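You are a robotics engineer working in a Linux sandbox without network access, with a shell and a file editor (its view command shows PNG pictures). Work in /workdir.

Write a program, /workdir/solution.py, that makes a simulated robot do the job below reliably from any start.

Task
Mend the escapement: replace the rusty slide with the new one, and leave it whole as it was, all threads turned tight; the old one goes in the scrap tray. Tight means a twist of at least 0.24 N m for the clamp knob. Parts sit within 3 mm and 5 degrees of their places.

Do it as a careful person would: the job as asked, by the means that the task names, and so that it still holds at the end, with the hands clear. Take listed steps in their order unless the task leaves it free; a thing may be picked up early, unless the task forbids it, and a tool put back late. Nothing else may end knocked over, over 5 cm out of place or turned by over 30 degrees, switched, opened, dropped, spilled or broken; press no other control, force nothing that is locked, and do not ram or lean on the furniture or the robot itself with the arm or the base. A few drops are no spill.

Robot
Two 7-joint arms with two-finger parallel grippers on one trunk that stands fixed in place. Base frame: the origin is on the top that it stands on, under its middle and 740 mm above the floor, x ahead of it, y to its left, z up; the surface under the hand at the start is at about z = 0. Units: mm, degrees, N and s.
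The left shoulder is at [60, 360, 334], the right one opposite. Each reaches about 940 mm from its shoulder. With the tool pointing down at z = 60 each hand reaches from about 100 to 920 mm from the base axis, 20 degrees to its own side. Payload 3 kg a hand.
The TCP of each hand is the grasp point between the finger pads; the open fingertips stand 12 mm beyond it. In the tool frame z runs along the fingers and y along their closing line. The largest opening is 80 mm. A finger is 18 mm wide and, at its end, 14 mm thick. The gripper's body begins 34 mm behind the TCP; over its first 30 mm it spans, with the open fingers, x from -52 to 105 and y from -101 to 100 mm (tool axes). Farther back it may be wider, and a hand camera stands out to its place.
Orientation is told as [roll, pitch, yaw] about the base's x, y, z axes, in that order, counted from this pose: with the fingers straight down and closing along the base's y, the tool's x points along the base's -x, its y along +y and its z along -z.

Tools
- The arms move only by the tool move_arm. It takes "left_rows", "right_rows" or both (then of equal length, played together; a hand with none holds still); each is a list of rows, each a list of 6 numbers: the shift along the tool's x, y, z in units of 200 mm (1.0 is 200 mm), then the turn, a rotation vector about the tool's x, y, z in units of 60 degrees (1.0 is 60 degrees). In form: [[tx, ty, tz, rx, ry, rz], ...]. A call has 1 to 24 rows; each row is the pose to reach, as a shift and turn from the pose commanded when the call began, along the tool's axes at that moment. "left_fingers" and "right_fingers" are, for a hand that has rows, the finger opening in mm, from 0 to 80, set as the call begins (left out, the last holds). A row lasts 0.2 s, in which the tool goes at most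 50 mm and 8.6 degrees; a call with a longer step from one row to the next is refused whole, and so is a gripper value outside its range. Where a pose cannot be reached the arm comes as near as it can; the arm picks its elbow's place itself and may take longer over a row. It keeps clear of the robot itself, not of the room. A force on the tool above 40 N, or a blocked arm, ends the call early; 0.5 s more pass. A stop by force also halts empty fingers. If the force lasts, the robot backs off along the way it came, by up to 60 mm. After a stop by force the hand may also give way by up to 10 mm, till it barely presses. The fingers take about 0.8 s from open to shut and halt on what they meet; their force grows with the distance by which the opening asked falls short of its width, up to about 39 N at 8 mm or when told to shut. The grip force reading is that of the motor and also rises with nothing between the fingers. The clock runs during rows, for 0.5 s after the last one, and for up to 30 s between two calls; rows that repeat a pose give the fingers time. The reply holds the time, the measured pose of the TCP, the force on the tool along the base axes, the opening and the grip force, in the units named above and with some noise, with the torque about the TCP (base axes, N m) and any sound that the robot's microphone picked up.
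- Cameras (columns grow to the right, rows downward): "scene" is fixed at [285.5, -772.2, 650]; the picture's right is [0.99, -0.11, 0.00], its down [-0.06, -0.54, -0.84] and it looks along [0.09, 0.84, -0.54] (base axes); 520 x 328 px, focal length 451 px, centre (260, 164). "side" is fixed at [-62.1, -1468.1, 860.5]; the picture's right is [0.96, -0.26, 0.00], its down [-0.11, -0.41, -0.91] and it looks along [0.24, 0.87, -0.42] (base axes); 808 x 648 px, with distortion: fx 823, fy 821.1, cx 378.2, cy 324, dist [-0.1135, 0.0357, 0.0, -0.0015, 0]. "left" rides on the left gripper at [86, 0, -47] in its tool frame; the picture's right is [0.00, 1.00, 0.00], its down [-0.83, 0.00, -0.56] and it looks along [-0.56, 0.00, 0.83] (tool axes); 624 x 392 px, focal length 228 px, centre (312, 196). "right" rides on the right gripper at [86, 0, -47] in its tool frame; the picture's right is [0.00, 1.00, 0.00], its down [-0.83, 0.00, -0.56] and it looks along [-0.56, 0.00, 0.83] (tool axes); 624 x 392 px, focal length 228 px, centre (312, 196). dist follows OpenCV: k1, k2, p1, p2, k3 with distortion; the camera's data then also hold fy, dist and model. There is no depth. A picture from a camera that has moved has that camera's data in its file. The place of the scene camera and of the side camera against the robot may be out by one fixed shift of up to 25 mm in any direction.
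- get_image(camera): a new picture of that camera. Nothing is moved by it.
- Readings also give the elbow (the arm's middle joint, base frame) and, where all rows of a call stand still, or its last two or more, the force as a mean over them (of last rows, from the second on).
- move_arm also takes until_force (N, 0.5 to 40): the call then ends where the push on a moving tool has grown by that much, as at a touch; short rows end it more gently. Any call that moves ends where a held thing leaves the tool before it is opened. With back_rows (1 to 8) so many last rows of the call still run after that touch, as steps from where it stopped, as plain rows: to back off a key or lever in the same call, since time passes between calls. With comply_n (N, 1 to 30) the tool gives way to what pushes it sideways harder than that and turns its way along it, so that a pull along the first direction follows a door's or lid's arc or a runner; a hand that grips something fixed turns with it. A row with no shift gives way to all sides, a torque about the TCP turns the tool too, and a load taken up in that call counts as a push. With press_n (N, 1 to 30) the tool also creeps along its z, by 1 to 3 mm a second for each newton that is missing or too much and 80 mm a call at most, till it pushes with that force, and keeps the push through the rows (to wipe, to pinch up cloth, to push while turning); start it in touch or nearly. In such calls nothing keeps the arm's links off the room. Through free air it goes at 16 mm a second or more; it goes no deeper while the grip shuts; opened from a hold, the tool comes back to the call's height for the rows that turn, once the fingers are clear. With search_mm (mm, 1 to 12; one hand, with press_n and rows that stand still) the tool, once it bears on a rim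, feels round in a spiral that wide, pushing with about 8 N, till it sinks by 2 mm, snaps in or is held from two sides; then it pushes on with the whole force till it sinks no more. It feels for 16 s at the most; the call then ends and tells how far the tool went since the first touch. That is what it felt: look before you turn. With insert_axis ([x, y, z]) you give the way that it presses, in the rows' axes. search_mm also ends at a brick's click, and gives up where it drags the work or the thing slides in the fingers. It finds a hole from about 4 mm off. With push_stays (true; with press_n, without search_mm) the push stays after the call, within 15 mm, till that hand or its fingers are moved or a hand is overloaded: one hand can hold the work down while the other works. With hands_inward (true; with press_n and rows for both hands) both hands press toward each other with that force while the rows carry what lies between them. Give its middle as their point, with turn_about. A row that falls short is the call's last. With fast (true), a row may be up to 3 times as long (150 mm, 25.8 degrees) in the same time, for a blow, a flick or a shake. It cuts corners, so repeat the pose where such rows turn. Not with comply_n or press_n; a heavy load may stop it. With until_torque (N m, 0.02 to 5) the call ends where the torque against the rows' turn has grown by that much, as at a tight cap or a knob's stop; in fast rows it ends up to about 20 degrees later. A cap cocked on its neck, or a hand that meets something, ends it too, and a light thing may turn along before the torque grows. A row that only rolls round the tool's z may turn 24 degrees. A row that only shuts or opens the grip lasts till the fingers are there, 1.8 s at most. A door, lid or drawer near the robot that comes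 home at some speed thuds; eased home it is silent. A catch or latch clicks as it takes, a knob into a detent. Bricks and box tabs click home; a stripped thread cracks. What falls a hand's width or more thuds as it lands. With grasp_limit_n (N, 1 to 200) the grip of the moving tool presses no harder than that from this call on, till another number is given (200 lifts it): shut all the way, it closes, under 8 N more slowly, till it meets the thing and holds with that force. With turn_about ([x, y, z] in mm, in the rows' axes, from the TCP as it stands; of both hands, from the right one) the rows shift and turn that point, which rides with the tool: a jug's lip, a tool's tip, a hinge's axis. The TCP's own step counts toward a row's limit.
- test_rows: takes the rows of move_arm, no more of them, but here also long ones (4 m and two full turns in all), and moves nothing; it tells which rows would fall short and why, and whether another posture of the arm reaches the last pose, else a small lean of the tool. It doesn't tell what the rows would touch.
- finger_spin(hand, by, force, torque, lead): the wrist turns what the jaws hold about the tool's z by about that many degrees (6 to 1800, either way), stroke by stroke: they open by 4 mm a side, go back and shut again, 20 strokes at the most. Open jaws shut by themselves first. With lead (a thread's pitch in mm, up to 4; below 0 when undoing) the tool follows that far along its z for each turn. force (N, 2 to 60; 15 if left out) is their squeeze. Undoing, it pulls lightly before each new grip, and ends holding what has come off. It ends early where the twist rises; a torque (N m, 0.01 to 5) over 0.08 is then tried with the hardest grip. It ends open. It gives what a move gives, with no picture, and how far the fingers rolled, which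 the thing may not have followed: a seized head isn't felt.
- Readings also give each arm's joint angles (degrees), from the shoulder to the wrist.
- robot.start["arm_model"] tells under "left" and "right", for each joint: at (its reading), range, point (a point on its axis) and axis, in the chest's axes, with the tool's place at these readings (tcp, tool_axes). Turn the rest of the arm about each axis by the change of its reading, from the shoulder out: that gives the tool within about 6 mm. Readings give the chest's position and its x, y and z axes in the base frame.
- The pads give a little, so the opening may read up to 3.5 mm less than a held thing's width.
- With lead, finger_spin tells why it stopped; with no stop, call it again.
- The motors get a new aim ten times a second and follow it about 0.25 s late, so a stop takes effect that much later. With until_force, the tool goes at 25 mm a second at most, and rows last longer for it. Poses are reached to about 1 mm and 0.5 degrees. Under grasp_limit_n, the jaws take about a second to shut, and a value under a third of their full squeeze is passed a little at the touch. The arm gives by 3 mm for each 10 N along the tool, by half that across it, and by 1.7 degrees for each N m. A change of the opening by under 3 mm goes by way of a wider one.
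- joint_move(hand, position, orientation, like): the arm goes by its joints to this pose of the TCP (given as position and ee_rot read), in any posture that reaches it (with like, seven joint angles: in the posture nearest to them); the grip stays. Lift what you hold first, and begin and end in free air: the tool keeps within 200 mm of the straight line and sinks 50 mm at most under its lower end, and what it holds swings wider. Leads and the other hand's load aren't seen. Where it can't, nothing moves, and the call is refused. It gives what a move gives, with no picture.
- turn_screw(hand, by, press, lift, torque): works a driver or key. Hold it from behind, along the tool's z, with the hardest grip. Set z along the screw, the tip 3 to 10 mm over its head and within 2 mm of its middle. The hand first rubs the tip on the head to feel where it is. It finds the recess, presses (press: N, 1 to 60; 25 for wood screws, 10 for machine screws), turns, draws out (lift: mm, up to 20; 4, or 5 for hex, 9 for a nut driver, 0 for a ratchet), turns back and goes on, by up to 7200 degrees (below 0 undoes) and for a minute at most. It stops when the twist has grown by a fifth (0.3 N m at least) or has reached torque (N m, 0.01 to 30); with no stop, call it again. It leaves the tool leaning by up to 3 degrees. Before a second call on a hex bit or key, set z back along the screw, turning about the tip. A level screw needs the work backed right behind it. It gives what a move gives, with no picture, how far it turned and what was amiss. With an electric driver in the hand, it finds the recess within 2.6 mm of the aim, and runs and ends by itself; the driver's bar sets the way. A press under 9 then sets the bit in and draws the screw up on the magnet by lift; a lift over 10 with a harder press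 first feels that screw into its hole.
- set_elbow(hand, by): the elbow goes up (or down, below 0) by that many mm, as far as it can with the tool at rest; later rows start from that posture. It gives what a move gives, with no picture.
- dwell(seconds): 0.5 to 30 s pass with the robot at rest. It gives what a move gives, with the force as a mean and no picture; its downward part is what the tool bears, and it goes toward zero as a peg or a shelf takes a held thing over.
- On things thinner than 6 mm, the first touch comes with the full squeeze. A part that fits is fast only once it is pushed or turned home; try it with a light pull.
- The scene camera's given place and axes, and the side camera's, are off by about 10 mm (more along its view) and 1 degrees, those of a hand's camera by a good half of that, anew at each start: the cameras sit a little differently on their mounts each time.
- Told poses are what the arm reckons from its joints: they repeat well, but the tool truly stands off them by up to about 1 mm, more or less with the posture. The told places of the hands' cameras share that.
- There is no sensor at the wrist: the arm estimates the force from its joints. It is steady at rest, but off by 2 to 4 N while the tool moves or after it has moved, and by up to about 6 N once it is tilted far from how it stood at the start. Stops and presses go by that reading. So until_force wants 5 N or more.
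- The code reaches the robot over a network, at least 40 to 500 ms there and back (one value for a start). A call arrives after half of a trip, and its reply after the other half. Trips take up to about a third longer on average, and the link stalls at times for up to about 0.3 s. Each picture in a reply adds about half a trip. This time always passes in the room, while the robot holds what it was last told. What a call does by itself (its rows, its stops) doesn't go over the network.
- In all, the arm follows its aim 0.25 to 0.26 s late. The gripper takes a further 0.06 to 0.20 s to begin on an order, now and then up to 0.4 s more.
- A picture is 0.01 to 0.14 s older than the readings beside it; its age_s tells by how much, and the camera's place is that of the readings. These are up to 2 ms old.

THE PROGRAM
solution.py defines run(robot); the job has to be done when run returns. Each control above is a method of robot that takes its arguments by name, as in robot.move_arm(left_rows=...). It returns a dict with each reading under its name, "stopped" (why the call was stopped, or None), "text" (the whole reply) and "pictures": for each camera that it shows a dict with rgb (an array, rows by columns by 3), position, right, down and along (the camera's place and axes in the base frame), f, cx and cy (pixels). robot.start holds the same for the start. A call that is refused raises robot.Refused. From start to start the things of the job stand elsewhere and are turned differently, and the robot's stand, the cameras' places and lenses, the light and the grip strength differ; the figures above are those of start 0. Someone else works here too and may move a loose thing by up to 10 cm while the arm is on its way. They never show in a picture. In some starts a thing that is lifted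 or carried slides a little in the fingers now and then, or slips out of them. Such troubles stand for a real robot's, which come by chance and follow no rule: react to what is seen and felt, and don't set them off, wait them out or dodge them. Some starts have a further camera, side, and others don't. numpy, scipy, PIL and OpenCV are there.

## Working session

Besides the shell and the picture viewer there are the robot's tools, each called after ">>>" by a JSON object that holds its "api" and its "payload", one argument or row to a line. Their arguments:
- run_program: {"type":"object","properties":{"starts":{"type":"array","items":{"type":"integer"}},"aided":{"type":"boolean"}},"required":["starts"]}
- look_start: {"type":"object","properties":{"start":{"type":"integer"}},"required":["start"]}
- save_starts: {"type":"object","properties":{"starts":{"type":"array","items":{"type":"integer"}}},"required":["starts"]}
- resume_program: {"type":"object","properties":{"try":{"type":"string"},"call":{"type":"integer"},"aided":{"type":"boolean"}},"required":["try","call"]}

Start 0 reads:
t: 0.0
left_position: [503.4, 193.8, 308.8]
left_ee_rot: [0.0, 0.0, 0.0]
left_force: [0.0, 0.0, 0.0]
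left_ft_torque: [0.0, 0.0, 0.0]
left_opening: 80.0
left_gripper_force: 0.1
left_joint angles: [14.5, -11.1, 5.9, 134.7, 1.3, 56.3, 19.5]
left_elbow: [77.1, 346.8, 659.9]
right_position: [572.6, -359.9, 308.5]
right_ee_rot: [0.0, 0.0, 0.0]
right_force: [0.0, 0.0, 0.0]
right_ft_torque: [0.0, 0.0, 0.0]
right_opening: 80.0
right_gripper_force: 0.0
right_joint angles: [-1.3, -4.4, 1.3, 127.4, 0.1, 57.0, -0.1]
right_elbow: [118.0, -358.9, 655.1]
chest position: [-0.0, 0.0, 334.1]
chest axes: [[1.0, 0.0, 0.0], [0.0, 1.0, 0.0], [0.0, 0.0, 1.0]]
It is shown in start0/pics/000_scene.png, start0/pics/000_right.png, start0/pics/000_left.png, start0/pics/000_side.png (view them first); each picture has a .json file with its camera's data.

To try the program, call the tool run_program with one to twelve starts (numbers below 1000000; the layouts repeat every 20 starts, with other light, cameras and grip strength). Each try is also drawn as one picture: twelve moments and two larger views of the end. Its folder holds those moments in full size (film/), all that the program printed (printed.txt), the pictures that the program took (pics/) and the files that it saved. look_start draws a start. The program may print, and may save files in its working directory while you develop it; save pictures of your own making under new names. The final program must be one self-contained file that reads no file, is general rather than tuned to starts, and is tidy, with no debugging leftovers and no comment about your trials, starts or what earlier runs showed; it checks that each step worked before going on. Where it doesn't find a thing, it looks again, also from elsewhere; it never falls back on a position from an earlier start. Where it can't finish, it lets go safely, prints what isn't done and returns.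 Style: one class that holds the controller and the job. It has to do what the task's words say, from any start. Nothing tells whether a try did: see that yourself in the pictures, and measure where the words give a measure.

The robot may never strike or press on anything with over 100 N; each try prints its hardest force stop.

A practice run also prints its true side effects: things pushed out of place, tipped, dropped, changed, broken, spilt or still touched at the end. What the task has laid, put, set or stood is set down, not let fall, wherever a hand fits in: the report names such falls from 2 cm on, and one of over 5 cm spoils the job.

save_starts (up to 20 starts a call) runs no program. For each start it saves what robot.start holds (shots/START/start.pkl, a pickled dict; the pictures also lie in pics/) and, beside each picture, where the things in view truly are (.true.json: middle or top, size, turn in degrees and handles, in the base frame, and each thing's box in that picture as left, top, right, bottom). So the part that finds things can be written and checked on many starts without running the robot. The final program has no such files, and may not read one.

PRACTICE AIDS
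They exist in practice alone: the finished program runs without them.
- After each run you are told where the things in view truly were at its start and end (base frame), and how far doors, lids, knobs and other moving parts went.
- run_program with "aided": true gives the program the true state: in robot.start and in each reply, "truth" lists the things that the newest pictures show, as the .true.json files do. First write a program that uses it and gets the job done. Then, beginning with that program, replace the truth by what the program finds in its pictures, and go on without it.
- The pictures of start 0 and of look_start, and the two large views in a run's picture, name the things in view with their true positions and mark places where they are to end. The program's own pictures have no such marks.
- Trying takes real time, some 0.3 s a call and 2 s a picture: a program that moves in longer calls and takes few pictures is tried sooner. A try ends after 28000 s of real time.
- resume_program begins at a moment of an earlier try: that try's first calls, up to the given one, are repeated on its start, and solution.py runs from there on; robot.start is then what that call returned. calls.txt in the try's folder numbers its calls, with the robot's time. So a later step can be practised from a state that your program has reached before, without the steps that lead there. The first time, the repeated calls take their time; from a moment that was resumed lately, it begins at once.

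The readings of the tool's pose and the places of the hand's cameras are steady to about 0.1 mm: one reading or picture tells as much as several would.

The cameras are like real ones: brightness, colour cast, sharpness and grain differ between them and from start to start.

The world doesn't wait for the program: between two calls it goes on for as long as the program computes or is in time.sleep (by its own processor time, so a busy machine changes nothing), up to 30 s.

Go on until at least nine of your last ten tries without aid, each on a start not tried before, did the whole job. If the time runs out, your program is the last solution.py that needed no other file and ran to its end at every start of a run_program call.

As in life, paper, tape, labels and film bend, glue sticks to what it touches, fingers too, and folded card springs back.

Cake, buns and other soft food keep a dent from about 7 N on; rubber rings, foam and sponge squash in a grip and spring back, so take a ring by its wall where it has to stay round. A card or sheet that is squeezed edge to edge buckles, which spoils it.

```bash
cd /workdir; ls -laR . | head -100; nproc; free -g; python3 --version
```

```text
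.:
total 16
drwxr-xr-x  4 agent agent 4096 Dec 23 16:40 .
drwxr-xr-x 22 root  root  4096 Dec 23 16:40 ..
drwxr-xr-x  2 agent agent 4096 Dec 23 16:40 pics
drwxr-xr-x  3 agent agent 4096 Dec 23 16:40 start0

./pics:
total 8
drwxr-xr-x 2 agent agent 4096 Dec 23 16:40 .
drwxr-xr-x 4 agent agent 4096 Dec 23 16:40 ..

./start0:
total 12
drwxr-xr-x 3 agent agent 4096 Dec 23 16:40 .
drwxr-xr-x 4 agent agent 4096 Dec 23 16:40 ..
drwxr-xr-x 2 agent agent 4096 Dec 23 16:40 pics

./start0/pics:
total 1556
drwxr-xr-x 2 agent agent   4096 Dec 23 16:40 .
drwxr-xr-x 3 agent agent   4096 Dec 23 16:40 ..
-rw-r--r-- 1 agent agent    191 Jan  1  1970 000_left.json
-rw-r--r-- 1 agent agent 332791 Jan  1  1970 000_left.png
-rw-r--r-- 1 agent agent    195 Jan  1  1970 000_right.json
-rw-r--r-- 1 agent agent 306848 Jan  1  1970 000_right.png
-rw-r--r-- 1 agent agent    196 Jan  1  1970 000_scene.json
-rw-r--r-- 1 agent agent 231817 Jan  1  1970 000_scene.png
-rw-r--r-- 1 agent agent    270 Jan  1  1970 000_side.json
-rw-r--r-- 1 agent agent 690858 Jan  1  1970 000_side.png
2
               total        used        free      shared  buff/cache   available
Mem:               3           0           3           0           0           3
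Swap:              0           0           0
Python 3.13.15
```

View /workdir/start0/pics/000_scene.png

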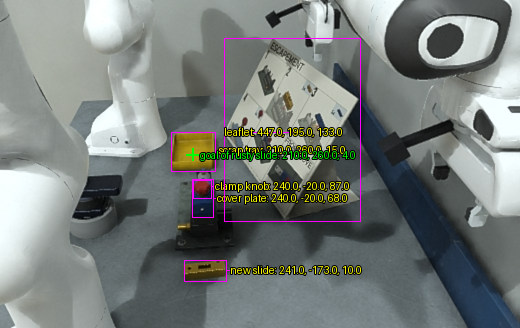

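View /workdir/start0/pics/000_right.png

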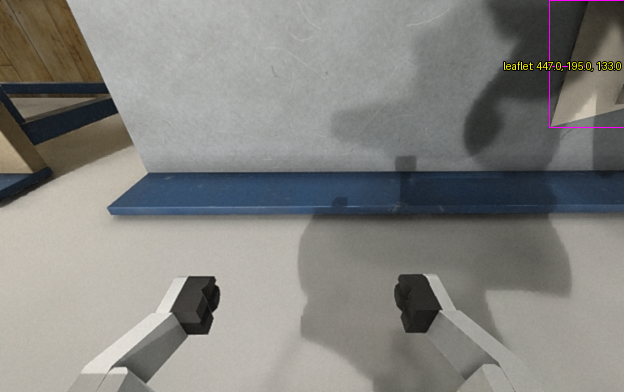

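View /workdir/start0/pics/000_left.png

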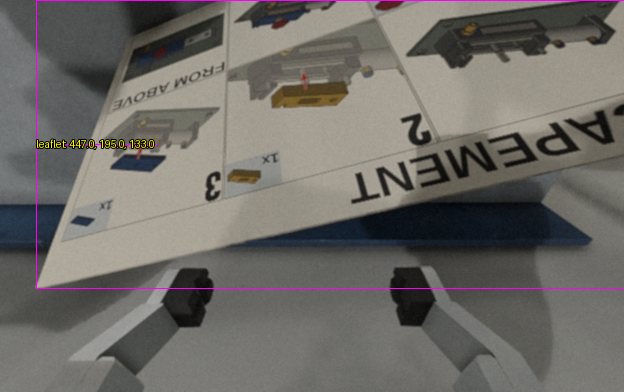

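View /workdir/start0/pics/000_side.png

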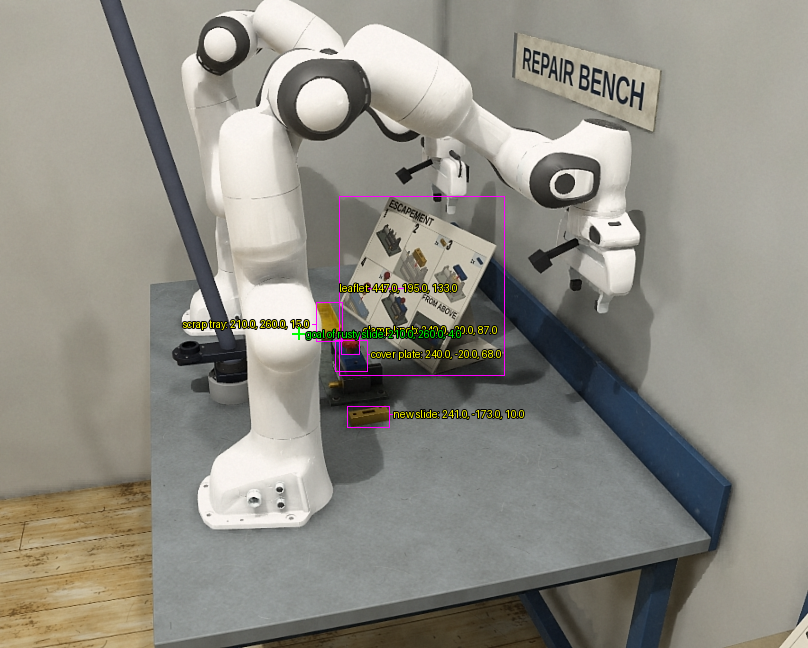

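>>> {"api": "save_starts", "payload": {
  "starts": [0,1,2,3,4,5,6,7,8,9,10,11,12,13,14,15,16,17,18,19]
}}

```text
shots/0: start.pkl, pics/000_scene.true.json, pics/000_right.true.json, pics/000_left.true.json, pics/000_side.true.json
shots/1: start.pkl, pics/000_scene.true.json, pics/000_right.true.json, pics/000_left.true.json, pics/000_side.true.json
shots/2: start.pkl, pics/000_scene.true.json, pics/000_right.true.json, pics/000_left.true.json, pics/000_side.true.json
shots/3: start.pkl, pics/000_scene.true.json, pics/000_right.true.json, pics/000_left.true.json, pics/000_side.true.json
shots/4: start.pkl, pics/000_scene.true.json, pics/000_right.true.json, pics/000_left.true.json, pics/000_side.true.json
shots/5: start.pkl, pics/000_scene.true.json, pics/000_right.true.json, pics/000_left.true.json, pics/000_side.true.json
shots/6: start.pkl, pics/000_scene.true.json, pics/000_right.true.json, pics/000_left.true.json, pics/000_side.true.json
shots/7: start.pkl, pics/000_scene.true.json, pics/000_right.true.json, pics/000_left.true.json, pics/000_side.true.json
shots/8: start.pkl, pics/000_scene.true.json, pics/000_right.true.json, pics/000_left.true.json, pics/000_side.true.json
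shots/9: start.pkl, pics/000_scene.true.json, pics/000_right.true.json, pics/000_left.true.json, pics/000_side.true.json
shots/10: start.pkl, pics/000_scene.true.json, pics/000_right.true.json, pics/000_left.true.json, pics/000_side.true.json
shots/11: start.pkl, pics/000_scene.true.json, pics/000_right.true.json, pics/000_left.true.json, pics/000_side.true.json
shots/12: start.pkl, pics/000_scene.true.json, pics/000_right.true.json, pics/000_left.true.json, pics/000_side.true.json
shots/13: start.pkl, pics/000_scene.true.json, pics/000_right.true.json, pics/000_left.true.json, pics/000_side.true.json
shots/14: start.pkl, pics/000_scene.true.json, pics/000_right.true.json, pics/000_left.true.json, pics/000_side.true.json
shots/15: start.pkl, pics/000_scene.true.json, pics/000_right.true.json, pics/000_left.true.json, pics/000_side.true.json
shots/16: start.pkl, pics/000_scene.true.json, pics/000_right.true.json, pics/000_left.true.json, pics/000_side.true.json
shots/17: start.pkl, pics/000_scene.true.json, pics/000_right.true.json, pics/000_left.true.json, pics/000_side.true.json
shots/18: start.pkl, pics/000_scene.true.json, pics/000_right.true.json, pics/000_left.true.json, pics/000_side.true.json
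shots/19: start.pkl, pics/000_scene.true.json, pics/000_right.true.json, pics/000_left.true.json, pics/000_side.true.json
```

```bash
cd /workdir; cat start0/pics/*.json; python3 -c "
import cv2, scipy, numpy, PIL; print(cv2.__version__, scipy.__version__, numpy.__version__, PIL.__version__)"; pip list 2>/dev/null
```

```text
{"position": [417.5, 193.7, 356.5], "right": [-0.0014, 1.0, -0.0004], "down": [0.827, 0.0014, 0.5623], "along": [0.5623, 0.0004, -0.827], "f": 227.5, "cx": 312.0, "cy": 196.0, "age_s": 0.097}{"position": [487.4, -359.5, 355.9], "right": [-0.0016, 1.0, -0.0013], "down": [0.8274, 0.0021, 0.5617], "along": [0.5617, -0.0003, -0.8274], "f": 227.5, "cx": 312.0, "cy": 196.0, "age_s": 0.085}{"position": [285.5, -772.2, 650.0], "right": [0.9943, -0.1064, 0.0], "down": [-0.0576, -0.5387, -0.8405], "along": [0.0894, 0.8357, -0.5418], "f": 450.6, "cx": 260.0, "cy": 164.0, "age_s": 0.086}{"position": [-62.1, -1468.1, 860.5], "right": [0.965, -0.2623, 0.0], "down": [-0.1112, -0.4091, -0.9057], "along": [0.2376, 0.874, -0.424], "f": 823.0, "cx": 378.2, "cy": 324.0, "fy": 821.1, "dist": [-0.1135, 0.0357, 0.0, -0.0015, 0], "model": "radial", "age_s": 0.095}4.12.0 1.16.1 2.3.5 12.3.0
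```

```bash
cd /workdir; ls shots/0 shots/0/pics; cat shots/0/pics/000_scene.true.json; echo; cat shots/0/pics/000_side.true.json; echo; python3 -c "
import pickle
d=pickle.load(open('shots/0/start.pkl','rb'))
for k,v in d.items():
    if k=='pictures':
        for c,p in v.items(): print(c,{a:(b.shape if a=='rgb' else b) for a,b in p.items()})
    else: print(k,repr(v))
"
```

```text
shots/0:
pics
start.pkl

shots/0/pics:
000_left.json
000_left.png
000_left.true.json
000_right.json
000_right.png
000_right.true.json
000_scene.json
000_scene.png
000_scene.true.json
000_side.json
000_side.png
000_side.true.json
{"time_s": 0.0, "things": [{"name": "new slide", "centre": [241.0, -173.0, 10.0], "size": [76.0, 24.0, 20.0], "yaw": 3.0, "tilt": 0, "foot_top_z": [0.0, 20.0], "box": [184, 260, 226, 281]}, {"name": "cover plate", "centre": [240.0, -20.0, 68.0], "size": [116.0, 42.0, 10.0], "yaw": -90.0, "tilt": 0, "foot_top_z": [63.0, 73.0], "box": [192, 179, 213, 217]}, {"name": "clamp knob", "centre": [240.0, -20.0, 87.0], "size": [36.0, 36.0, 29.0], "yaw": -90.0, "tilt": 0, "foot_top_z": [72.0, 101.0], "box": [193, 180, 211, 198]}, {"name": "scrap tray", "top": [210.0, 260.0, 4.0], "size": [142.0, 102.0], "yaw": -90.0}, {"name": "leaflet", "centre": [447.0, 195.0, 133.0], "size": [420.0, 193.0, 265.0], "yaw": -74.0, "tilt": 0, "foot_top_z": [0.0, 265.0], "box": [224, 38, 360, 221]}, {"name": "scrap tray", "centre": [210.0, 260.0, 15.0], "size": [150.0, 110.0, 30.0], "yaw": -90.0, "tilt": 0, "foot_top_z": [0.0, 30.0], "box": [171, 132, 215, 171]}]}
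{"time_s": 0.0, "things": [{"name": "new slide", "centre": [241.0, -173.0, 10.0], "size": [76.0, 24.0, 20.0], "yaw": 3.0, "tilt": 0, "foot_top_z": [0.0, 20.0], "box": [347, 406, 389, 427]}, {"name": "cover plate", "centre": [240.0, -20.0, 68.0], "size": [116.0, 42.0, 10.0], "yaw": -90.0, "tilt": 0, "foot_top_z": [63.0, 73.0], "box": [335, 340, 367, 371]}, {"name": "clamp knob", "centre": [240.0, -20.0, 87.0], "size": [36.0, 36.0, 29.0], "yaw": -90.0, "tilt": 0, "foot_top_z": [72.0, 101.0], "box": [341, 336, 359, 354]}, {"name": "scrap tray", "top": [210.0, 260.0, 4.0], "size": [142.0, 102.0], "yaw": -90.0}, {"name": "leaflet", "centre": [447.0, 195.0, 133.0], "size": [420.0, 193.0, 265.0], "yaw": -74.0, "tilt": 0, "foot_top_z": [0.0, 265.0], "box": [339, 196, 504, 375]}, {"name": "scrap tray", "centre": [210.0, 260.0, 15.0], "size": [150.0, 110.0, 30.0], "yaw": -90.0, "tilt": 0, "foot_top_z": [0.0, 30.0], "box": [316, 302, 342, 341]}]}
stopped None
text 't: 0.0\nleft_position: [503.4, 193.8, 308.8]\nleft_ee_rot: [0.0, 0.0, 0.0]\nleft_force: [0.0, 0.0, 0.0]\nleft_ft_torque: [0.0, 0.0, 0.0]\nleft_opening: 80.0\nleft_gripper_force: 0.1\nleft_joint angles: [14.5, -11.1, 5.9, 134.7, 1.3, 56.3, 19.5]\nleft_elbow: [77.1, 346.8, 659.9]\nright_position: [572.6, -359.9, 308.5]\nright_ee_rot: [0.0, 0.0, 0.0]\nright_force: [0.0, 0.0, 0.0]\nright_ft_torque: [0.0, 0.0, 0.0]\nright_opening: 80.0\nright_gripper_force: 0.0\nright_joint angles: [-1.3, -4.4, 1.3, 127.4, 0.1, 57.0, -0.1]\nright_elbow: [118.0, -358.9, 655.1]\nchest position: [-0.0, 0.0, 334.1]\nchest axes: [[1.0, 0.0, 0.0], [0.0, 1.0, 0.0], [0.0, 0.0, 1.0]]'
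t 0.0
left_position [503.4, 193.8, 308.8]
left_ee_rot [0.0, 0.0, 0.0]
left_force [0.0, 0.0, 0.0]
left_ft_torque [0.0, 0.0, 0.0]
left_opening 80.0
left_gripper_force 0.1
left_joint angles [14.5, -11.1, 5.9, 134.7, 1.3, 56.3, 19.5]
left_elbow [77.1, 346.8, 659.9]
right_position [572.6, -359.9, 308.5]
right_ee_rot [0.0, 0.0, 0.0]
right_force [0.0, 0.0, 0.0]
right_ft_torque [0.0, 0.0, 0.0]
right_opening 80.0
right_gripper_force 0.0
right_joint angles [-1.3, -4.4, 1.3, 127.4, 0.1, 57.0, -0.1]
right_elbow [118.0, -358.9, 655.1]
chest position [-0.0, 0.0, 334.1]
chest axes [[1.0, 0.0, 0.0], [0.0, 1.0, 0.0], [0.0, 0.0, 1.0]]
scene {'position': array([ 285.5, -772.2,  650. ]), 'right': array([ 0.9943, -0.1064,  0.    ]), 'down': array([-0.0576, -0.5387, -0.8405]), 'along': array([ 0.0894,  0.8357, -0.5418]), 'f': 450.6, 'cx': 260.0, 'cy': 164.0, 'age_s': 0.086, 'rgb': (328, 520, 3)}
right {'position': array([ 487.4, -359.5,  355.9]), 'right': array([-0.0016,  1.    , -0.0013]), 'down': array([0.8274, 0.0021, 0.5617]), 'along': array([ 5.617e-01, -3.000e-04, -8.274e-01]), 'f': 227.5, 'cx': 312.0, 'cy': 196.0, 'age_s': 0.085, 'rgb': (392, 624, 3)}
left {'position': array([417.5, 193.7, 356.5]), 'right': array([-1.4e-03,  1.0e+00, -4.0e-04]), 'down': array([0.827 , 0.0014, 0.5623]), 'along': array([ 5.623e-01,  4.000e-04, -8.270e-01]), 'f': 227.5, 'cx': 312.0, 'cy': 196.0, 'age_s': 0.097, 'rgb': (392, 624, 3)}
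side {'position': array([  -62.1, -1468.1,   860.5]), 'right': array([ 0.965 , -0.2623,  0.    ]), 'down': array([-0.1112, -0.4091, -0.9057]), 'along': array([ 0.2376,  0.874 , -0.424 ]), 'f': 823.0, 'cx': 378.2, 'cy': 324.0, 'fy': 821.1, 'dist': array([-0.1135,  0.0357,  0.    , -0.0015,  0.    ]), 'model': 'radial', 'age_s': 0.095, 'rgb': (648, 808, 3)}
arm_model {'left': {'at': [14.5, -11.15, 5.86, 134.75, 1.33, 56.33, 19.51], 'range': [[-164.0, 164.0], [-99.0, 99.0], [-164.0, 164.0], [6.0, 174.0], [-164.0, 164.0], [-33.0, 179.0], [-209.0, 119.0]], 'point': [[60.0, 360.0, 0.0], [60.0, 360.0, 0.0], [0.9, 375.3, 310.1], [76.7, 347.0, 325.9], [420.5, 223.2, 181.8], [420.5, 223.2, 181.8], [503.5, 193.9, 74.8]], 'axis': [[0.0, 0.0, -1.0], [0.2503, 0.9682, 0.0], [0.1872, -0.0484, -0.9811], [0.346, 0.938, 0.0197], [-0.7847, 0.2778, 0.5542], [0.3339, 0.9426, 0.0003], [-0.0004, -0.0002, 1.0]], 'slides': [False, False, False, False, False, False, False], 'tcp': [503.5, 193.9, -25.2], 'tool_axes': [[-1.0, 0.0, -0.0004], [0.0, 1.0, 0.0002], [0.0004, 0.0002, -1.0]]}, 'right': {'at': [-1.33, -4.43, 1.32, 127.43, 0.08, 57.02, -0.07], 'range': [[-164.0, 164.0], [-99.0, 99.0], [-164.0, 164.0], [6.0, 174.0], [-164.0, 164.0], [-33.0, 179.0], [-209.0, 119.0]], 'point': [[60.0, -360.0, 0.0], [60.0, -360.0, 0.0], [35.6, -359.4, 315.1], [117.9, -359.4, 321.5], [484.8, -359.8, 181.5], [484.8, -359.8, 181.5], [572.8, -360.0, 74.4]], 'axis': [[0.0, 0.0, 1.0], [0.0232, 0.9997, 0.0], [-0.0772, 0.0018, 0.997], [0.0003, 1.0, -0.0018], [0.8386, -0.0012, -0.5448], [0.001, 1.0, -0.0006], [-0.0004, -0.0006, -1.0]], 'slides': [False, False, False, False, False, False, False], 'tcp': [572.7, -360.0, -25.6], 'tool_axes': [[-1.0, -0.0003, 0.0004], [-0.0003, 1.0, -0.0006], [-0.0004, -0.0006, -1.0]]}}
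```

```bash
cd /workdir; python3 -c "
import pickle,json
for s in range(20):
    d=pickle.load(open(f'shots/{s}/start.pkl','rb'))
    print(s, d['left_position'], d['right_position'], d['chest position'], d['pictures']['scene']['position'], d['pictures']['scene']['f'], d['pictures']['scene']['rgb'].shape, d['pictures']['left']['rgb'].shape,d['pictures']['left']['f'])
    t=json.load(open(f'shots/{s}/pics/000_scene.true.json'))
    for x in (t if isinstance(t,list) else t.get('things',t)):
        print('    ',x)
"
```

```text
0 [503.4, 193.8, 308.8] [572.6, -359.9, 308.5] [-0.0, 0.0, 334.1] [ 285.5 -772.2  650. ] 450.6 (328, 520, 3) (392, 624, 3) 227.5
     {'name': 'new slide', 'centre': [241.0, -173.0, 10.0], 'size': [76.0, 24.0, 20.0], 'yaw': 3.0, 'tilt': 0, 'foot_top_z': [0.0, 20.0], 'box': [184, 260, 226, 281]}
     {'name': 'cover plate', 'centre': [240.0, -20.0, 68.0], 'size': [116.0, 42.0, 10.0], 'yaw': -90.0, 'tilt': 0, 'foot_top_z': [63.0, 73.0], 'box': [192, 179, 213, 217]}
     {'name': 'clamp knob', 'centre': [240.0, -20.0, 87.0], 'size': [36.0, 36.0, 29.0], 'yaw': -90.0, 'tilt': 0, 'foot_top_z': [72.0, 101.0], 'box': [193, 180, 211, 198]}
     {'name': 'scrap tray', 'top': [210.0, 260.0, 4.0], 'size': [142.0, 102.0], 'yaw': -90.0}
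     {'name': 'leaflet', 'centre': [447.0, 195.0, 133.0], 'size': [420.0, 193.0, 265.0], 'yaw': -74.0, 'tilt': 0, 'foot_top_z': [0.0, 265.0], 'box': [224, 38, 360, 221]}
     {'name': 'scrap tray', 'centre': [210.0, 260.0, 15.0], 'size': [150.0, 110.0, 30.0], 'yaw': -90.0, 'tilt': 0, 'foot_top_z': [0.0, 30.0], 'box': [171, 132, 215, 171]}
1 [558.2, 41.9, 363.4] [365.0, -366.9, 309.8] [0.1, -0.1, 333.9] [531.7 452.7 818.9] 344.3 (328, 520, 3) (392, 624, 3) 227.5
     {'name': 'new slide', 'centre': [279.0, -323.0, 10.0], 'size': [76.0, 24.0, 20.0], 'yaw': 171.0, 'tilt': 0, 'foot_top_z': [0.0, 20.0], 'box': [146, 86, 173, 104]}
     {'name': 'cover plate', 'centre': [290.0, -120.0, 68.0], 'size': [116.0, 42.0, 10.0], 'yaw': -90.0, 'tilt': 0, 'foot_top_z': [63.0, 73.0], 'box': [173, 107, 209, 142]}
     {'name': 'clamp knob', 'centre': [290.0, -120.0, 87.0], 'size': [36.0, 36.0, 29.0], 'yaw': -90.0, 'tilt': 0, 'foot_top_z': [72.0, 101.0], 'box': [182, 111, 196, 126]}
     {'name': 'rusty slide', 'centre': [290.0, -120.0, 52.0], 'size': [76.0, 24.0, 20.0], 'yaw': -90.0, 'tilt': 0, 'foot_top_z': [42.0, 62.0]}
     {'name': 'scrap tray', 'top': [260.0, 160.0, 4.0], 'size': [142.0, 102.0], 'yaw': -90.0}
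     {'name': 'leaflet', 'centre': [542.0, 139.0, 133.0], 'size': [420.0, 193.0, 265.0], 'yaw': -100.0, 'tilt': 0, 'foot_top_z': [0.0, 265.0], 'box': [88, 151, 248, 328]}
2 [507.0, 182.7, 360.3] [545.9, -238.7, 355.2] [0.1, -0.0, 334.1] [-76.7  -4.9 859.1] 258.3 (328, 520, 3) (392, 624, 3) 227.5
     {'name': 'new slide', 'centre': [475.0, -187.0, 10.0], 'size': [76.0, 24.0, 20.0], 'yaw': 31.0, 'tilt': 0, 'foot_top_z': [0.0, 20.0], 'box': [293, 130, 310, 149]}
     {'name': 'cover plate', 'centre': [340.0, -70.0, 68.0], 'size': [116.0, 42.0, 10.0], 'yaw': -90.0, 'tilt': 0, 'foot_top_z': [63.0, 73.0], 'box': [258, 157, 292, 171]}
     {'name': 'clamp knob', 'centre': [340.0, -70.0, 87.0], 'size': [36.0, 36.0, 29.0], 'yaw': -90.0, 'tilt': 0, 'foot_top_z': [72.0, 101.0], 'box': [270, 155, 281, 166]}
     {'name': 'scrap tray', 'top': [310.0, 210.0, 4.0], 'size': [142.0, 102.0], 'yaw': -90.0}
     {'name': 'leaflet', 'centre': [528.0, 249.0, 133.0], 'size': [420.0, 193.0, 265.0], 'yaw': -90.0, 'tilt': 0, 'foot_top_z': [0.0, 265.0], 'box': [107, 71, 244, 158]}
     {'name': 'scrap tray', 'centre': [310.0, 210.0, 15.0], 'size': [150.0, 110.0, 30.0], 'yaw': -90.0, 'tilt': 0, 'foot_top_z': [0.0, 30.0], 'box': [174, 166, 219, 199]}
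3 [464.4, 244.2, 374.4] [582.1, -249.8, 358.1] [0.0, -0.1, 334.0] [ 499.8 -543.2  788.6] 450.6 (328, 520, 3) (392, 624, 3) 227.5
     {'name': 'new slide', 'centre': [229.0, -144.0, 10.0], 'size': [76.0, 24.0, 20.0], 'yaw': -158.0, 'tilt': 0, 'foot_top_z': [0.0, 20.0], 'box': [211, 250, 252, 269]}
     {'name': 'cover plate', 'centre': [340.0, -20.0, 68.0], 'size': [116.0, 42.0, 10.0], 'yaw': -90.0, 'tilt': 0, 'foot_top_z': [63.0, 73.0], 'box': [290, 190, 333, 244]}
     {'name': 'clamp knob', 'centre': [340.0, -20.0, 87.0], 'size': [36.0, 36.0, 29.0], 'yaw': -90.0, 'tilt': 0, 'foot_top_z': [72.0, 101.0], 'box': [303, 198, 323, 218]}
     {'name': 'rusty slide', 'centre': [340.0, -20.0, 52.0], 'size': [76.0, 24.0, 20.0], 'yaw': -90.0, 'tilt': 0, 'foot_top_z': [42.0, 62.0]}
     {'name': 'scrap tray', 'top': [310.0, 260.0, 4.0], 'size': [142.0, 102.0], 'yaw': -90.0}
     {'name': 'leaflet', 'centre': [563.0, 333.0, 133.0], 'size': [420.0, 193.0, 265.0], 'yaw': -87.0, 'tilt': 0, 'foot_top_z': [0.0, 265.0], 'box': [398, 26, 520, 237]}
     {'name': 'scrap tray', 'centre': [310.0, 260.0, 15.0], 'size': [150.0, 110.0, 30.0], 'yaw': -90.0, 'tilt': 0, 'foot_top_z': [0.0, 30.0], 'box': [310, 113, 373, 171]}
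4 [571.4, 222.7, 324.3] [572.9, -360.0, 323.8] [-0.2, -0.0, 334.1] [413.4 632.5 795.4] 394.7 (328, 520, 3) (392, 624, 3) 227.5
     {'name': 'new slide', 'centre': [264.0, -176.0, 10.0], 'size': [76.0, 24.0, 20.0], 'yaw': 158.0, 'tilt': 0, 'foot_top_z': [0.0, 20.0], 'box': [170, 114, 199, 126]}
     {'name': 'cover plate', 'centre': [240.0, -20.0, 68.0], 'size': [116.0, 42.0, 10.0], 'yaw': -90.0, 'tilt': 0, 'foot_top_z': [63.0, 73.0], 'box': [194, 122, 227, 161]}
     {'name': 'clamp knob', 'centre': [240.0, -20.0, 87.0], 'size': [36.0, 36.0, 29.0], 'yaw': -90.0, 'tilt': 0, 'foot_top_z': [72.0, 101.0], 'box': [201, 126, 217, 142]}
     {'name': 'rusty slide', 'centre': [240.0, -20.0, 52.0], 'size': [76.0, 24.0, 20.0], 'yaw': -90.0, 'tilt': 0, 'foot_top_z': [42.0, 62.0]}
     {'name': 'scrap tray', 'top': [210.0, 260.0, 4.0], 'size': [142.0, 102.0], 'yaw': -90.0}
     {'name': 'leaflet', 'centre': [453.0, 176.0, 133.0], 'size': [420.0, 193.0, 265.0], 'yaw': -98.0, 'tilt': 0, 'foot_top_z': [0.0, 265.0], 'box': [81, 100, 213, 328]}
5 [508.3, 101.4, 322.9] [534.7, -383.6, 317.3] [0.1, -0.0, 334.0] [  91.9 -722.5  660.4] 450.6 (328, 520, 3) (392, 624, 3) 227.5
     {'name': 'new slide', 'centre': [299.0, -251.0, 10.0], 'size': [76.0, 24.0, 20.0], 'yaw': -170.0, 'tilt': 0, 'foot_top_z': [0.0, 20.0], 'box': [203, 265, 245, 303]}
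     {'name': 'cover plate', 'centre': [340.0, -120.0, 68.0], 'size': [116.0, 42.0, 10.0], 'yaw': -90.0, 'tilt': 0, 'foot_top_z': [63.0, 73.0], 'box': [185, 188, 232, 233]}
     {'name': 'clamp knob', 'centre': [340.0, -120.0, 87.0], 'size': [36.0, 36.0, 29.0], 'yaw': -90.0, 'tilt': 0, 'foot_top_z': [72.0, 101.0], 'box': [198, 191, 216, 211]}
     {'name': 'rusty slide', 'centre': [340.0, -120.0, 52.0], 'size': [76.0, 24.0, 20.0], 'yaw': -90.0, 'tilt': 0, 'foot_top_z': [42.0, 62.0]}
     {'name': 'scrap tray', 'top': [310.0, 160.0, 4.0], 'size': [142.0, 102.0], 'yaw': -90.0}
     {'name': 'leaflet', 'centre': [575.0, 288.0, 133.0], 'size': [420.0, 193.0, 265.0], 'yaw': -84.0, 'tilt': 0, 'foot_top_z': [0.0, 265.0], 'box': [152, 1, 291, 161]}
     {'name': 'scrap tray', 'centre': [310.0, 160.0, 15.0], 'size': [150.0, 110.0, 30.0], 'yaw': -90.0, 'tilt': 0, 'foot_top_z': [0.0, 30.0], 'box': [112, 138, 178, 192]}
6 [568.0, 169.1, 288.4] [510.4, -215.5, 361.7] [0.0, 0.1, 334.1] [  79.4 -608.5  585.4] 450.6 (328, 520, 3) (392, 624, 3) 227.5
     {'name': 'new slide', 'centre': [456.0, -118.0, 10.0], 'size': [76.0, 24.0, 20.0], 'yaw': -114.0, 'tilt': 0, 'foot_top_z': [0.0, 20.0], 'box': [304, 242, 326, 280]}
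     {'name': 'cover plate', 'centre': [290.0, -70.0, 68.0], 'size': [116.0, 42.0, 10.0], 'yaw': -90.0, 'tilt': 0, 'foot_top_z': [63.0, 73.0], 'box': [190, 225, 243, 279]}
     {'name': 'clamp knob', 'centre': [290.0, -70.0, 87.0], 'size': [36.0, 36.0, 29.0], 'yaw': -90.0, 'tilt': 0, 'foot_top_z': [72.0, 101.0], 'box': [203, 228, 226, 252]}
     {'name': 'scrap tray', 'top': [260.0, 210.0, 4.0], 'size': [142.0, 102.0], 'yaw': -90.0}
     {'name': 'leaflet', 'centre': [536.0, 185.0, 133.0], 'size': [420.0, 193.0, 265.0], 'yaw': -84.0, 'tilt': 0, 'foot_top_z': [0.0, 265.0], 'box': [190, 40, 363, 236]}
     {'name': 'scrap tray', 'centre': [260.0, 210.0, 15.0], 'size': [150.0, 110.0, 30.0], 'yaw': -90.0, 'tilt': 0, 'foot_top_z': [0.0, 30.0], 'box': [115, 170, 186, 228]}
7 [539.7, 10.8, 315.3] [468.7, -328.7, 334.1] [0.0, 0.0, 334.0] [ 104.2 -861.5  994.7] 450.6 (328, 520, 3) (392, 624, 3) 227.5
     {'name': 'new slide', 'centre': [266.0, -273.0, 10.0], 'size': [76.0, 24.0, 20.0], 'yaw': -148.0, 'tilt': 0, 'foot_top_z': [0.0, 20.0], 'box': [233, 229, 259, 258]}
     {'name': 'cover plate', 'centre': [290.0, -120.0, 68.0], 'size': [116.0, 42.0, 10.0], 'yaw': -90.0, 'tilt': 0, 'foot_top_z': [63.0, 73.0], 'box': [222, 163, 251, 201]}
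     {'name': 'clamp knob', 'centre': [290.0, -120.0, 87.0], 'size': [36.0, 36.0, 29.0], 'yaw': -90.0, 'tilt': 0, 'foot_top_z': [72.0, 101.0], 'box': [229, 169, 243, 183]}
     {'name': 'rusty slide', 'centre': [290.0, -120.0, 52.0], 'size': [76.0, 24.0, 20.0], 'yaw': -90.0, 'tilt': 0, 'foot_top_z': [42.0, 62.0]}
     {'name': 'scrap tray', 'top': [260.0, 160.0, 4.0], 'size': [142.0, 102.0], 'yaw': -90.0}
     {'name': 'leaflet', 'centre': [561.0, 135.0, 133.0], 'size': [420.0, 193.0, 265.0], 'yaw': -102.0, 'tilt': 0, 'foot_top_z': [0.0, 265.0], 'box': [255, 57, 337, 167]}
     {'name': 'scrap tray', 'centre': [260.0, 160.0, 15.0], 'size': [150.0, 110.0, 30.0], 'yaw': -90.0, 'tilt': 0, 'foot_top_z': [0.0, 30.0], 'box': [177, 107, 223, 152]}
8 [552.4, 139.7, 343.1] [551.7, -398.8, 306.1] [0.1, -0.1, 334.1] [370.6 481.4 876.5] 450.6 (328, 520, 3) (392, 624, 3) 227.5
     {'name': 'new slide', 'centre': [433.0, -275.0, 10.0], 'size': [76.0, 24.0, 20.0], 'yaw': 39.0, 'tilt': 0, 'foot_top_z': [0.0, 20.0], 'box': [130, 30, 160, 60]}
     {'name': 'cover plate', 'centre': [340.0, -120.0, 68.0], 'size': [116.0, 42.0, 10.0], 'yaw': -90.0, 'tilt': 0, 'foot_top_z': [63.0, 73.0], 'box': [179, 48, 211, 97]}
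     {'name': 'clamp knob', 'centre': [340.0, -120.0, 87.0], 'size': [36.0, 36.0, 29.0], 'yaw': -90.0, 'tilt': 0, 'foot_top_z': [72.0, 101.0], 'box': [184, 56, 202, 74]}
     {'name': 'scrap tray', 'top': [310.0, 160.0, 4.0], 'size': [142.0, 102.0], 'yaw': -90.0}
     {'name': 'leaflet', 'centre': [591.0, 163.0, 133.0], 'size': [420.0, 193.0, 265.0], 'yaw': -94.0, 'tilt': 0, 'foot_top_z': [0.0, 265.0], 'box': [14, 102, 172, 328]}
     {'name': 'scrap tray', 'centre': [310.0, 160.0, 15.0], 'size': [150.0, 110.0, 30.0], 'yaw': -90.0, 'tilt': 0, 'foot_top_z': [0.0, 30.0], 'box': [210, 152, 281, 235]}
9 [446.9, 423.3, 351.0] [614.0, -130.3, 348.6] [-0.0, 0.1, 333.9] [ 47.  640.3 835.8] 347.9 (328, 520, 3) (392, 624, 3) 227.5
     {'name': 'new slide', 'centre': [478.0, 17.0, 10.0], 'size': [76.0, 24.0, 20.0], 'yaw': 80.0, 'tilt': 0, 'foot_top_z': [0.0, 20.0], 'box': [263, 151, 286, 170]}
     {'name': 'cover plate', 'centre': [290.0, 30.0, 68.0], 'size': [116.0, 42.0, 10.0], 'yaw': -90.0, 'tilt': 0, 'foot_top_z': [63.0, 73.0], 'box': [307, 165, 342, 199]}
     {'name': 'clamp knob', 'centre': [290.0, 30.0, 87.0], 'size': [36.0, 36.0, 29.0], 'yaw': -90.0, 'tilt': 0, 'foot_top_z': [72.0, 101.0], 'box': [320, 169, 333, 183]}
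     {'name': 'rusty slide', 'centre': [290.0, 30.0, 52.0], 'size': [76.0, 24.0, 20.0], 'yaw': -90.0, 'tilt': 0, 'foot_top_z': [42.0, 62.0]}
     {'name': 'scrap tray', 'top': [260.0, 310.0, 4.0], 'size': [142.0, 102.0], 'yaw': -90.0}
     {'name': 'leaflet', 'centre': [546.0, 322.0, 133.0], 'size': [420.0, 193.0, 265.0], 'yaw': -73.0, 'tilt': 0, 'foot_top_z': [0.0, 265.0], 'box': [89, 107, 251, 291]}
     {'name': 'scrap tray', 'centre': [260.0, 310.0, 15.0], 'size': [150.0, 110.0, 30.0], 'yaw': -90.0, 'tilt': 0, 'foot_top_z': [0.0, 30.0], 'box': [235, 233, 305, 305]}
10 [507.8, 319.9, 335.0] [573.3, -360.1, 334.6] [-0.2, 0.0, 333.8] [-249.2 -369.6  873. ] 427.9 (328, 520, 3) (392, 624, 3) 227.5
     {'name': 'new slide', 'centre': [196.0, -137.0, 10.0], 'size': [76.0, 24.0, 20.0], 'yaw': 143.0, 'tilt': 0, 'foot_top_z': [0.0, 20.0], 'box': [336, 276, 372, 291]}
     {'name': 'cover plate', 'centre': [240.0, 30.0, 68.0], 'size': [116.0, 42.0, 10.0], 'yaw': -90.0, 'tilt': 0, 'foot_top_z': [63.0, 73.0], 'box': [295, 188, 343, 231]}
     {'name': 'clamp knob', 'centre': [240.0, 30.0, 87.0], 'size': [36.0, 36.0, 29.0], 'yaw': -90.0, 'tilt': 0, 'foot_top_z': [72.0, 101.0], 'box': [311, 194, 328, 211]}
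     {'name': 'rusty slide', 'centre': [240.0, 30.0, 52.0], 'size': [76.0, 24.0, 20.0], 'yaw': -90.0, 'tilt': 0, 'foot_top_z': [42.0, 62.0]}
     {'name': 'scrap tray', 'top': [210.0, 310.0, 4.0], 'size': [142.0, 102.0], 'yaw': -90.0}
     {'name': 'leaflet', 'centre': [484.0, 296.0, 133.0], 'size': [420.0, 193.0, 265.0], 'yaw': -95.0, 'tilt': 0, 'foot_top_z': [0.0, 265.0], 'box': [249, 9, 399, 183]}
     {'name': 'scrap tray', 'centre': [210.0, 310.0, 15.0], 'size': [150.0, 110.0, 30.0], 'yaw': -90.0, 'tilt': 0, 'foot_top_z': [0.0, 30.0], 'box': [205, 135, 268, 189]}
11 [513.8, 165.6, 310.2] [499.1, -262.3, 302.6] [0.0, 0.1, 334.1] [  38.  -544.9  678. ] 450.6 (328, 520, 3) (392, 624, 3) 227.5
     {'name': 'new slide', 'centre': [477.0, -128.0, 10.0], 'size': [76.0, 24.0, 20.0], 'yaw': 116.0, 'tilt': 0, 'foot_top_z': [0.0, 20.0], 'box': [279, 195, 319, 221]}
     {'name': 'cover plate', 'centre': [340.0, -120.0, 68.0], 'size': [116.0, 42.0, 10.0], 'yaw': -90.0, 'tilt': 0, 'foot_top_z': [63.0, 73.0], 'box': [213, 194, 271, 245]}
     {'name': 'clamp knob', 'centre': [340.0, -120.0, 87.0], 'size': [36.0, 36.0, 29.0], 'yaw': -90.0, 'tilt': 0, 'foot_top_z': [72.0, 101.0], 'box': [230, 199, 251, 220]}
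     {'name': 'scrap tray', 'top': [310.0, 160.0, 4.0], 'size': [142.0, 102.0], 'yaw': -90.0}
     {'name': 'leaflet', 'centre': [597.0, 230.0, 133.0], 'size': [420.0, 193.0, 265.0], 'yaw': -80.0, 'tilt': 0, 'foot_top_z': [0.0, 265.0], 'box': [160, 0, 328, 165]}
     {'name': 'scrap tray', 'centre': [310.0, 160.0, 15.0], 'size': [150.0, 110.0, 30.0], 'yaw': -90.0, 'tilt': 0, 'foot_top_z': [0.0, 30.0], 'box': [118, 138, 193, 200]}
12 [549.4, 343.0, 345.0] [572.6, -359.8, 345.2] [0.0, 0.0, 333.9] [-91.8   8.7 848.8] 256.4 (328, 520, 3) (392, 624, 3) 227.5
     {'name': 'new slide', 'centre': [188.0, -239.0, 10.0], 'size': [76.0, 24.0, 20.0], 'yaw': 158.0, 'tilt': 0, 'foot_top_z': [0.0, 20.0], 'box': [337, 169, 355, 193]}
     {'name': 'cover plate', 'centre': [240.0, 30.0, 68.0], 'size': [116.0, 42.0, 10.0], 'yaw': -90.0, 'tilt': 0, 'foot_top_z': [63.0, 73.0], 'box': [249, 142, 286, 159]}
     {'name': 'clamp knob', 'centre': [240.0, 30.0, 87.0], 'size': [36.0, 36.0, 29.0], 'yaw': -90.0, 'tilt': 0, 'foot_top_z': [72.0, 101.0], 'box': [262, 141, 274, 153]}
     {'name': 'scrap tray', 'top': [210.0, 310.0, 4.0], 'size': [142.0, 102.0], 'yaw': -90.0}
     {'name': 'leaflet', 'centre': [483.0, 292.0, 133.0], 'size': [420.0, 193.0, 265.0], 'yaw': -81.0, 'tilt': 0, 'foot_top_z': [0.0, 265.0], 'box': [117, 18, 262, 114]}
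13 [532.3, 218.7, 337.3] [585.4, -219.6, 361.7] [0.0, -0.1, 334.2] [ 325.2 -632.3  704.5] 422.2 (328, 520, 3) (392, 624, 3) 227.5
     {'name': 'new slide', 'centre': [184.0, -173.0, 10.0], 'size': [76.0, 24.0, 20.0], 'yaw': 70.0, 'tilt': 0, 'foot_top_z': [0.0, 20.0], 'box': [159, 263, 189, 305]}
     {'name': 'cover plate', 'centre': [340.0, -20.0, 68.0], 'size': [116.0, 42.0, 10.0], 'yaw': -90.0, 'tilt': 0, 'foot_top_z': [63.0, 73.0], 'box': [242, 179, 265, 223]}
     {'name': 'clamp knob', 'centre': [340.0, -20.0, 87.0], 'size': [36.0, 36.0, 29.0], 'yaw': -90.0, 'tilt': 0, 'foot_top_z': [72.0, 101.0], 'box': [244, 183, 262, 201]}
     {'name': 'scrap tray', 'top': [310.0, 260.0, 4.0], 'size': [142.0, 102.0], 'yaw': -90.0}
     {'name': 'leaflet', 'centre': [536.0, 328.0, 133.0], 'size': [420.0, 193.0, 265.0], 'yaw': -73.0, 'tilt': 0, 'foot_top_z': [0.0, 265.0], 'box': [258, 5, 395, 181]}
     {'name': 'scrap tray', 'centre': [310.0, 260.0, 15.0], 'size': [150.0, 110.0, 30.0], 'yaw': -90.0, 'tilt': 0, 'foot_top_z': [0.0, 30.0], 'box': [215, 119, 259, 162]}
14 [640.1, -30.3, 290.4] [410.9, -411.6, 330.0] [0.1, 0.1, 334.1] [-75.6 -25.4 863.1] 214.4 (328, 520, 3) (392, 624, 3) 227.5
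     {'name': 'new slide', 'centre': [226.0, -318.0, 10.0], 'size': [76.0, 24.0, 20.0], 'yaw': -179.0, 'tilt': 0, 'foot_top_z': [0.0, 20.0], 'box': [299, 185, 312, 205]}
     {'name': 'cover plate', 'centre': [240.0, -120.0, 68.0], 'size': [116.0, 42.0, 10.0], 'yaw': -90.0, 'tilt': 0, 'foot_top_z': [63.0, 73.0], 'box': [243, 190, 275, 209]}
     {'name': 'clamp knob', 'centre': [240.0, -120.0, 87.0], 'size': [36.0, 36.0, 29.0], 'yaw': -90.0, 'tilt': 0, 'foot_top_z': [72.0, 101.0], 'box': [254, 192, 264, 202]}
     {'name': 'scrap tray', 'top': [210.0, 160.0, 4.0], 'size': [142.0, 102.0], 'yaw': -90.0}
     {'name': 'leaflet', 'centre': [509.0, 152.0, 133.0], 'size': [420.0, 193.0, 265.0], 'yaw': -104.0, 'tilt': 0, 'foot_top_z': [0.0, 265.0], 'box': [106, 116, 231, 189]}
15 [586.5, 248.5, 278.3] [488.0, -235.7, 286.5] [-0.0, 0.1, 334.0] [ 308.  -986.   781.1] 450.6 (328, 520, 3) (392, 624, 3) 227.5
     {'name': 'new slide', 'centre': [180.0, -165.0, 10.0], 'size': [76.0, 24.0, 20.0], 'yaw': 155.0, 'tilt': 0, 'foot_top_z': [0.0, 20.0], 'box': [211, 228, 243, 250]}
     {'name': 'cover plate', 'centre': [290.0, -70.0, 68.0], 'size': [116.0, 42.0, 10.0], 'yaw': -90.0, 'tilt': 0, 'foot_top_z': [63.0, 73.0], 'box': [265, 182, 283, 214]}
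     {'name': 'clamp knob', 'centre': [290.0, -70.0, 87.0], 'size': [36.0, 36.0, 29.0], 'yaw': -90.0, 'tilt': 0, 'foot_top_z': [72.0, 101.0], 'box': [267, 183, 282, 198]}
     {'name': 'scrap tray', 'top': [260.0, 210.0, 4.0], 'size': [142.0, 102.0], 'yaw': -90.0}
     {'name': 'leaflet', 'centre': [573.0, 124.0, 133.0], 'size': [420.0, 193.0, 265.0], 'yaw': -84.0, 'tilt': 0, 'foot_top_z': [0.0, 265.0], 'box': [328, 93, 440, 228]}
     {'name': 'scrap tray', 'centre': [260.0, 210.0, 15.0], 'size': [150.0, 110.0, 30.0], 'yaw': -90.0, 'tilt': 0, 'foot_top_z': [0.0, 30.0], 'box': [247, 139, 285, 173]}
16 [637.9, 225.7, 338.4] [462.6, -254.5, 304.4] [0.1, 0.1, 333.9] [-82.8  -9.1 854.7] 262.1 (328, 520, 3) (392, 624, 3) 227.5
     {'name': 'new slide', 'centre': [417.0, -81.0, 10.0], 'size': [76.0, 24.0, 20.0], 'yaw': -63.0, 'tilt': 0, 'foot_top_z': [0.0, 20.0], 'box': [252, 131, 273, 148]}
     {'name': 'cover plate', 'centre': [290.0, -120.0, 68.0], 'size': [116.0, 42.0, 10.0], 'yaw': -90.0, 'tilt': 0, 'foot_top_z': [63.0, 73.0], 'box': [261, 154, 298, 171]}
     {'name': 'clamp knob', 'centre': [290.0, -120.0, 87.0], 'size': [36.0, 36.0, 29.0], 'yaw': -90.0, 'tilt': 0, 'foot_top_z': [72.0, 101.0], 'box': [274, 153, 286, 165]}
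     {'name': 'scrap tray', 'top': [260.0, 160.0, 4.0], 'size': [142.0, 102.0], 'yaw': -90.0}
     {'name': 'leaflet', 'centre': [483.0, 236.0, 133.0], 'size': [420.0, 193.0, 265.0], 'yaw': -92.0, 'tilt': 0, 'foot_top_z': [0.0, 265.0], 'box': [80, 66, 234, 161]}
17 [575.1, 160.7, 313.1] [476.5, -294.0, 281.3] [0.1, -0.0, 333.9] [  38.9 -567.2  687. ] 450.6 (328, 520, 3) (392, 624, 3) 227.5
     {'name': 'new slide', 'centre': [355.0, -215.0, 10.0], 'size': [76.0, 24.0, 20.0], 'yaw': -85.0, 'tilt': 0, 'foot_top_z': [0.0, 20.0], 'box': [262, 211, 301, 252]}
     {'name': 'cover plate', 'centre': [240.0, -70.0, 68.0], 'size': [116.0, 42.0, 10.0], 'yaw': -90.0, 'tilt': 0, 'foot_top_z': [63.0, 73.0], 'box': [156, 160, 209, 214]}
     {'name': 'clamp knob', 'centre': [240.0, -70.0, 87.0], 'size': [36.0, 36.0, 29.0], 'yaw': -90.0, 'tilt': 0, 'foot_top_z': [72.0, 101.0], 'box': [169, 166, 190, 188]}
     {'name': 'rusty slide', 'centre': [240.0, -70.0, 52.0], 'size': [76.0, 24.0, 20.0], 'yaw': -90.0, 'tilt': 0, 'foot_top_z': [42.0, 62.0]}
     {'name': 'scrap tray', 'top': [210.0, 210.0, 4.0], 'size': [142.0, 102.0], 'yaw': -90.0}
     {'name': 'leaflet', 'centre': [482.0, 126.0, 133.0], 'size': [420.0, 193.0, 265.0], 'yaw': -82.0, 'tilt': 0, 'foot_top_z': [0.0, 265.0], 'box': [151, 0, 338, 177]}
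18 [614.8, 281.7, 317.9] [642.5, -125.4, 311.8] [-0.0, -0.1, 333.8] [-77.7  22.5 860.7] 232.1 (328, 520, 3) (392, 624, 3) 227.5
     {'name': 'new slide', 'centre': [533.0, -27.0, 10.0], 'size': [76.0, 24.0, 20.0], 'yaw': -96.0, 'tilt': 0, 'foot_top_z': [0.0, 20.0], 'box': [301, 138, 319, 149]}
     {'name': 'cover plate', 'centre': [340.0, -20.0, 68.0], 'size': [116.0, 42.0, 10.0], 'yaw': -90.0, 'tilt': 0, 'foot_top_z': [63.0, 73.0], 'box': [286, 166, 318, 184]}
     {'name': 'clamp knob', 'centre': [340.0, -20.0, 87.0], 'size': [36.0, 36.0, 29.0], 'yaw': -90.0, 'tilt': 0, 'foot_top_z': [72.0, 101.0], 'box': [298, 167, 308, 177]}
     {'name': 'scrap tray', 'top': [310.0, 260.0, 4.0], 'size': [142.0, 102.0], 'yaw': -90.0}
     {'name': 'leaflet', 'centre': [541.0, 253.0, 133.0], 'size': [420.0, 193.0, 265.0], 'yaw': -86.0, 'tilt': 0, 'foot_top_z': [0.0, 265.0], 'box': [197, 67, 306, 155]}
     {'name': 'scrap tray', 'centre': [310.0, 260.0, 15.0], 'size': [150.0, 110.0, 30.0], 'yaw': -90.0, 'tilt': 0, 'foot_top_z': [0.0, 30.0], 'box': [210, 154, 252, 187]}
19 [580.6, 257.6, 292.9] [611.7, -206.0, 299.5] [0.1, 0.1, 334.1] [ 434.4 -633.6  658. ] 450.6 (328, 520, 3) (392, 624, 3) 227.5
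     {'name': 'new slide', 'centre': [136.0, -97.0, 10.0], 'size': [76.0, 24.0, 20.0], 'yaw': 22.0, 'tilt': 0, 'foot_top_z': [0.0, 20.0], 'box': [182, 261, 225, 281]}
     {'name': 'cover plate', 'centre': [290.0, -20.0, 68.0], 'size': [116.0, 42.0, 10.0], 'yaw': -90.0, 'tilt': 0, 'foot_top_z': [63.0, 73.0], 'box': [275, 212, 312, 262]}
     {'name': 'clamp knob', 'centre': [290.0, -20.0, 87.0], 'size': [36.0, 36.0, 29.0], 'yaw': -90.0, 'tilt': 0, 'foot_top_z': [72.0, 101.0], 'box': [284, 216, 305, 237]}
     {'name': 'scrap tray', 'top': [260.0, 260.0, 4.0], 'size': [142.0, 102.0], 'yaw': -90.0}
     {'name': 'leaflet', 'centre': [507.0, 389.0, 133.0], 'size': [420.0, 193.0, 265.0], 'yaw': -86.0, 'tilt': 0, 'foot_top_z': [0.0, 265.0], 'box': [374, 51, 479, 224]}
     {'name': 'scrap tray', 'centre': [260.0, 260.0, 15.0], 'size': [150.0, 110.0, 30.0], 'yaw': -90.0, 'tilt': 0, 'foot_top_z': [0.0, 30.0], 'box': [279, 149, 336, 198]}
```

```bash
cd /workdir; mkdir -p v; python3 -c "
from PIL import Image
W,H=520,328
for part in range(2):
    im=Image.new('RGB',(W*3,H*4))
    for i,s in enumerate(range(part*10,part*10+10)):
        im.paste(Image.open(f'shots/{s}/pics/000_scene.png'),((i%3)*W,(i//3)*H))
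    im.save(f'v/scenes{part}.png')
"; ls shots/*/pics/000_side.png
```

```text
shots/0/pics/000_side.png
shots/1/pics/000_side.png
shots/10/pics/000_side.png
shots/11/pics/000_side.png
shots/12/pics/000_side.png
shots/13/pics/000_side.png
shots/14/pics/000_side.png
shots/15/pics/000_side.png
shots/16/pics/000_side.png
shots/17/pics/000_side.png
shots/18/pics/000_side.png
shots/19/pics/000_side.png
shots/2/pics/000_side.png
shots/3/pics/000_side.png
shots/4/pics/000_side.png
shots/5/pics/000_side.png
shots/6/pics/000_side.png
shots/7/pics/000_side.png
shots/8/pics/000_side.png
shots/9/pics/000_side.png
```

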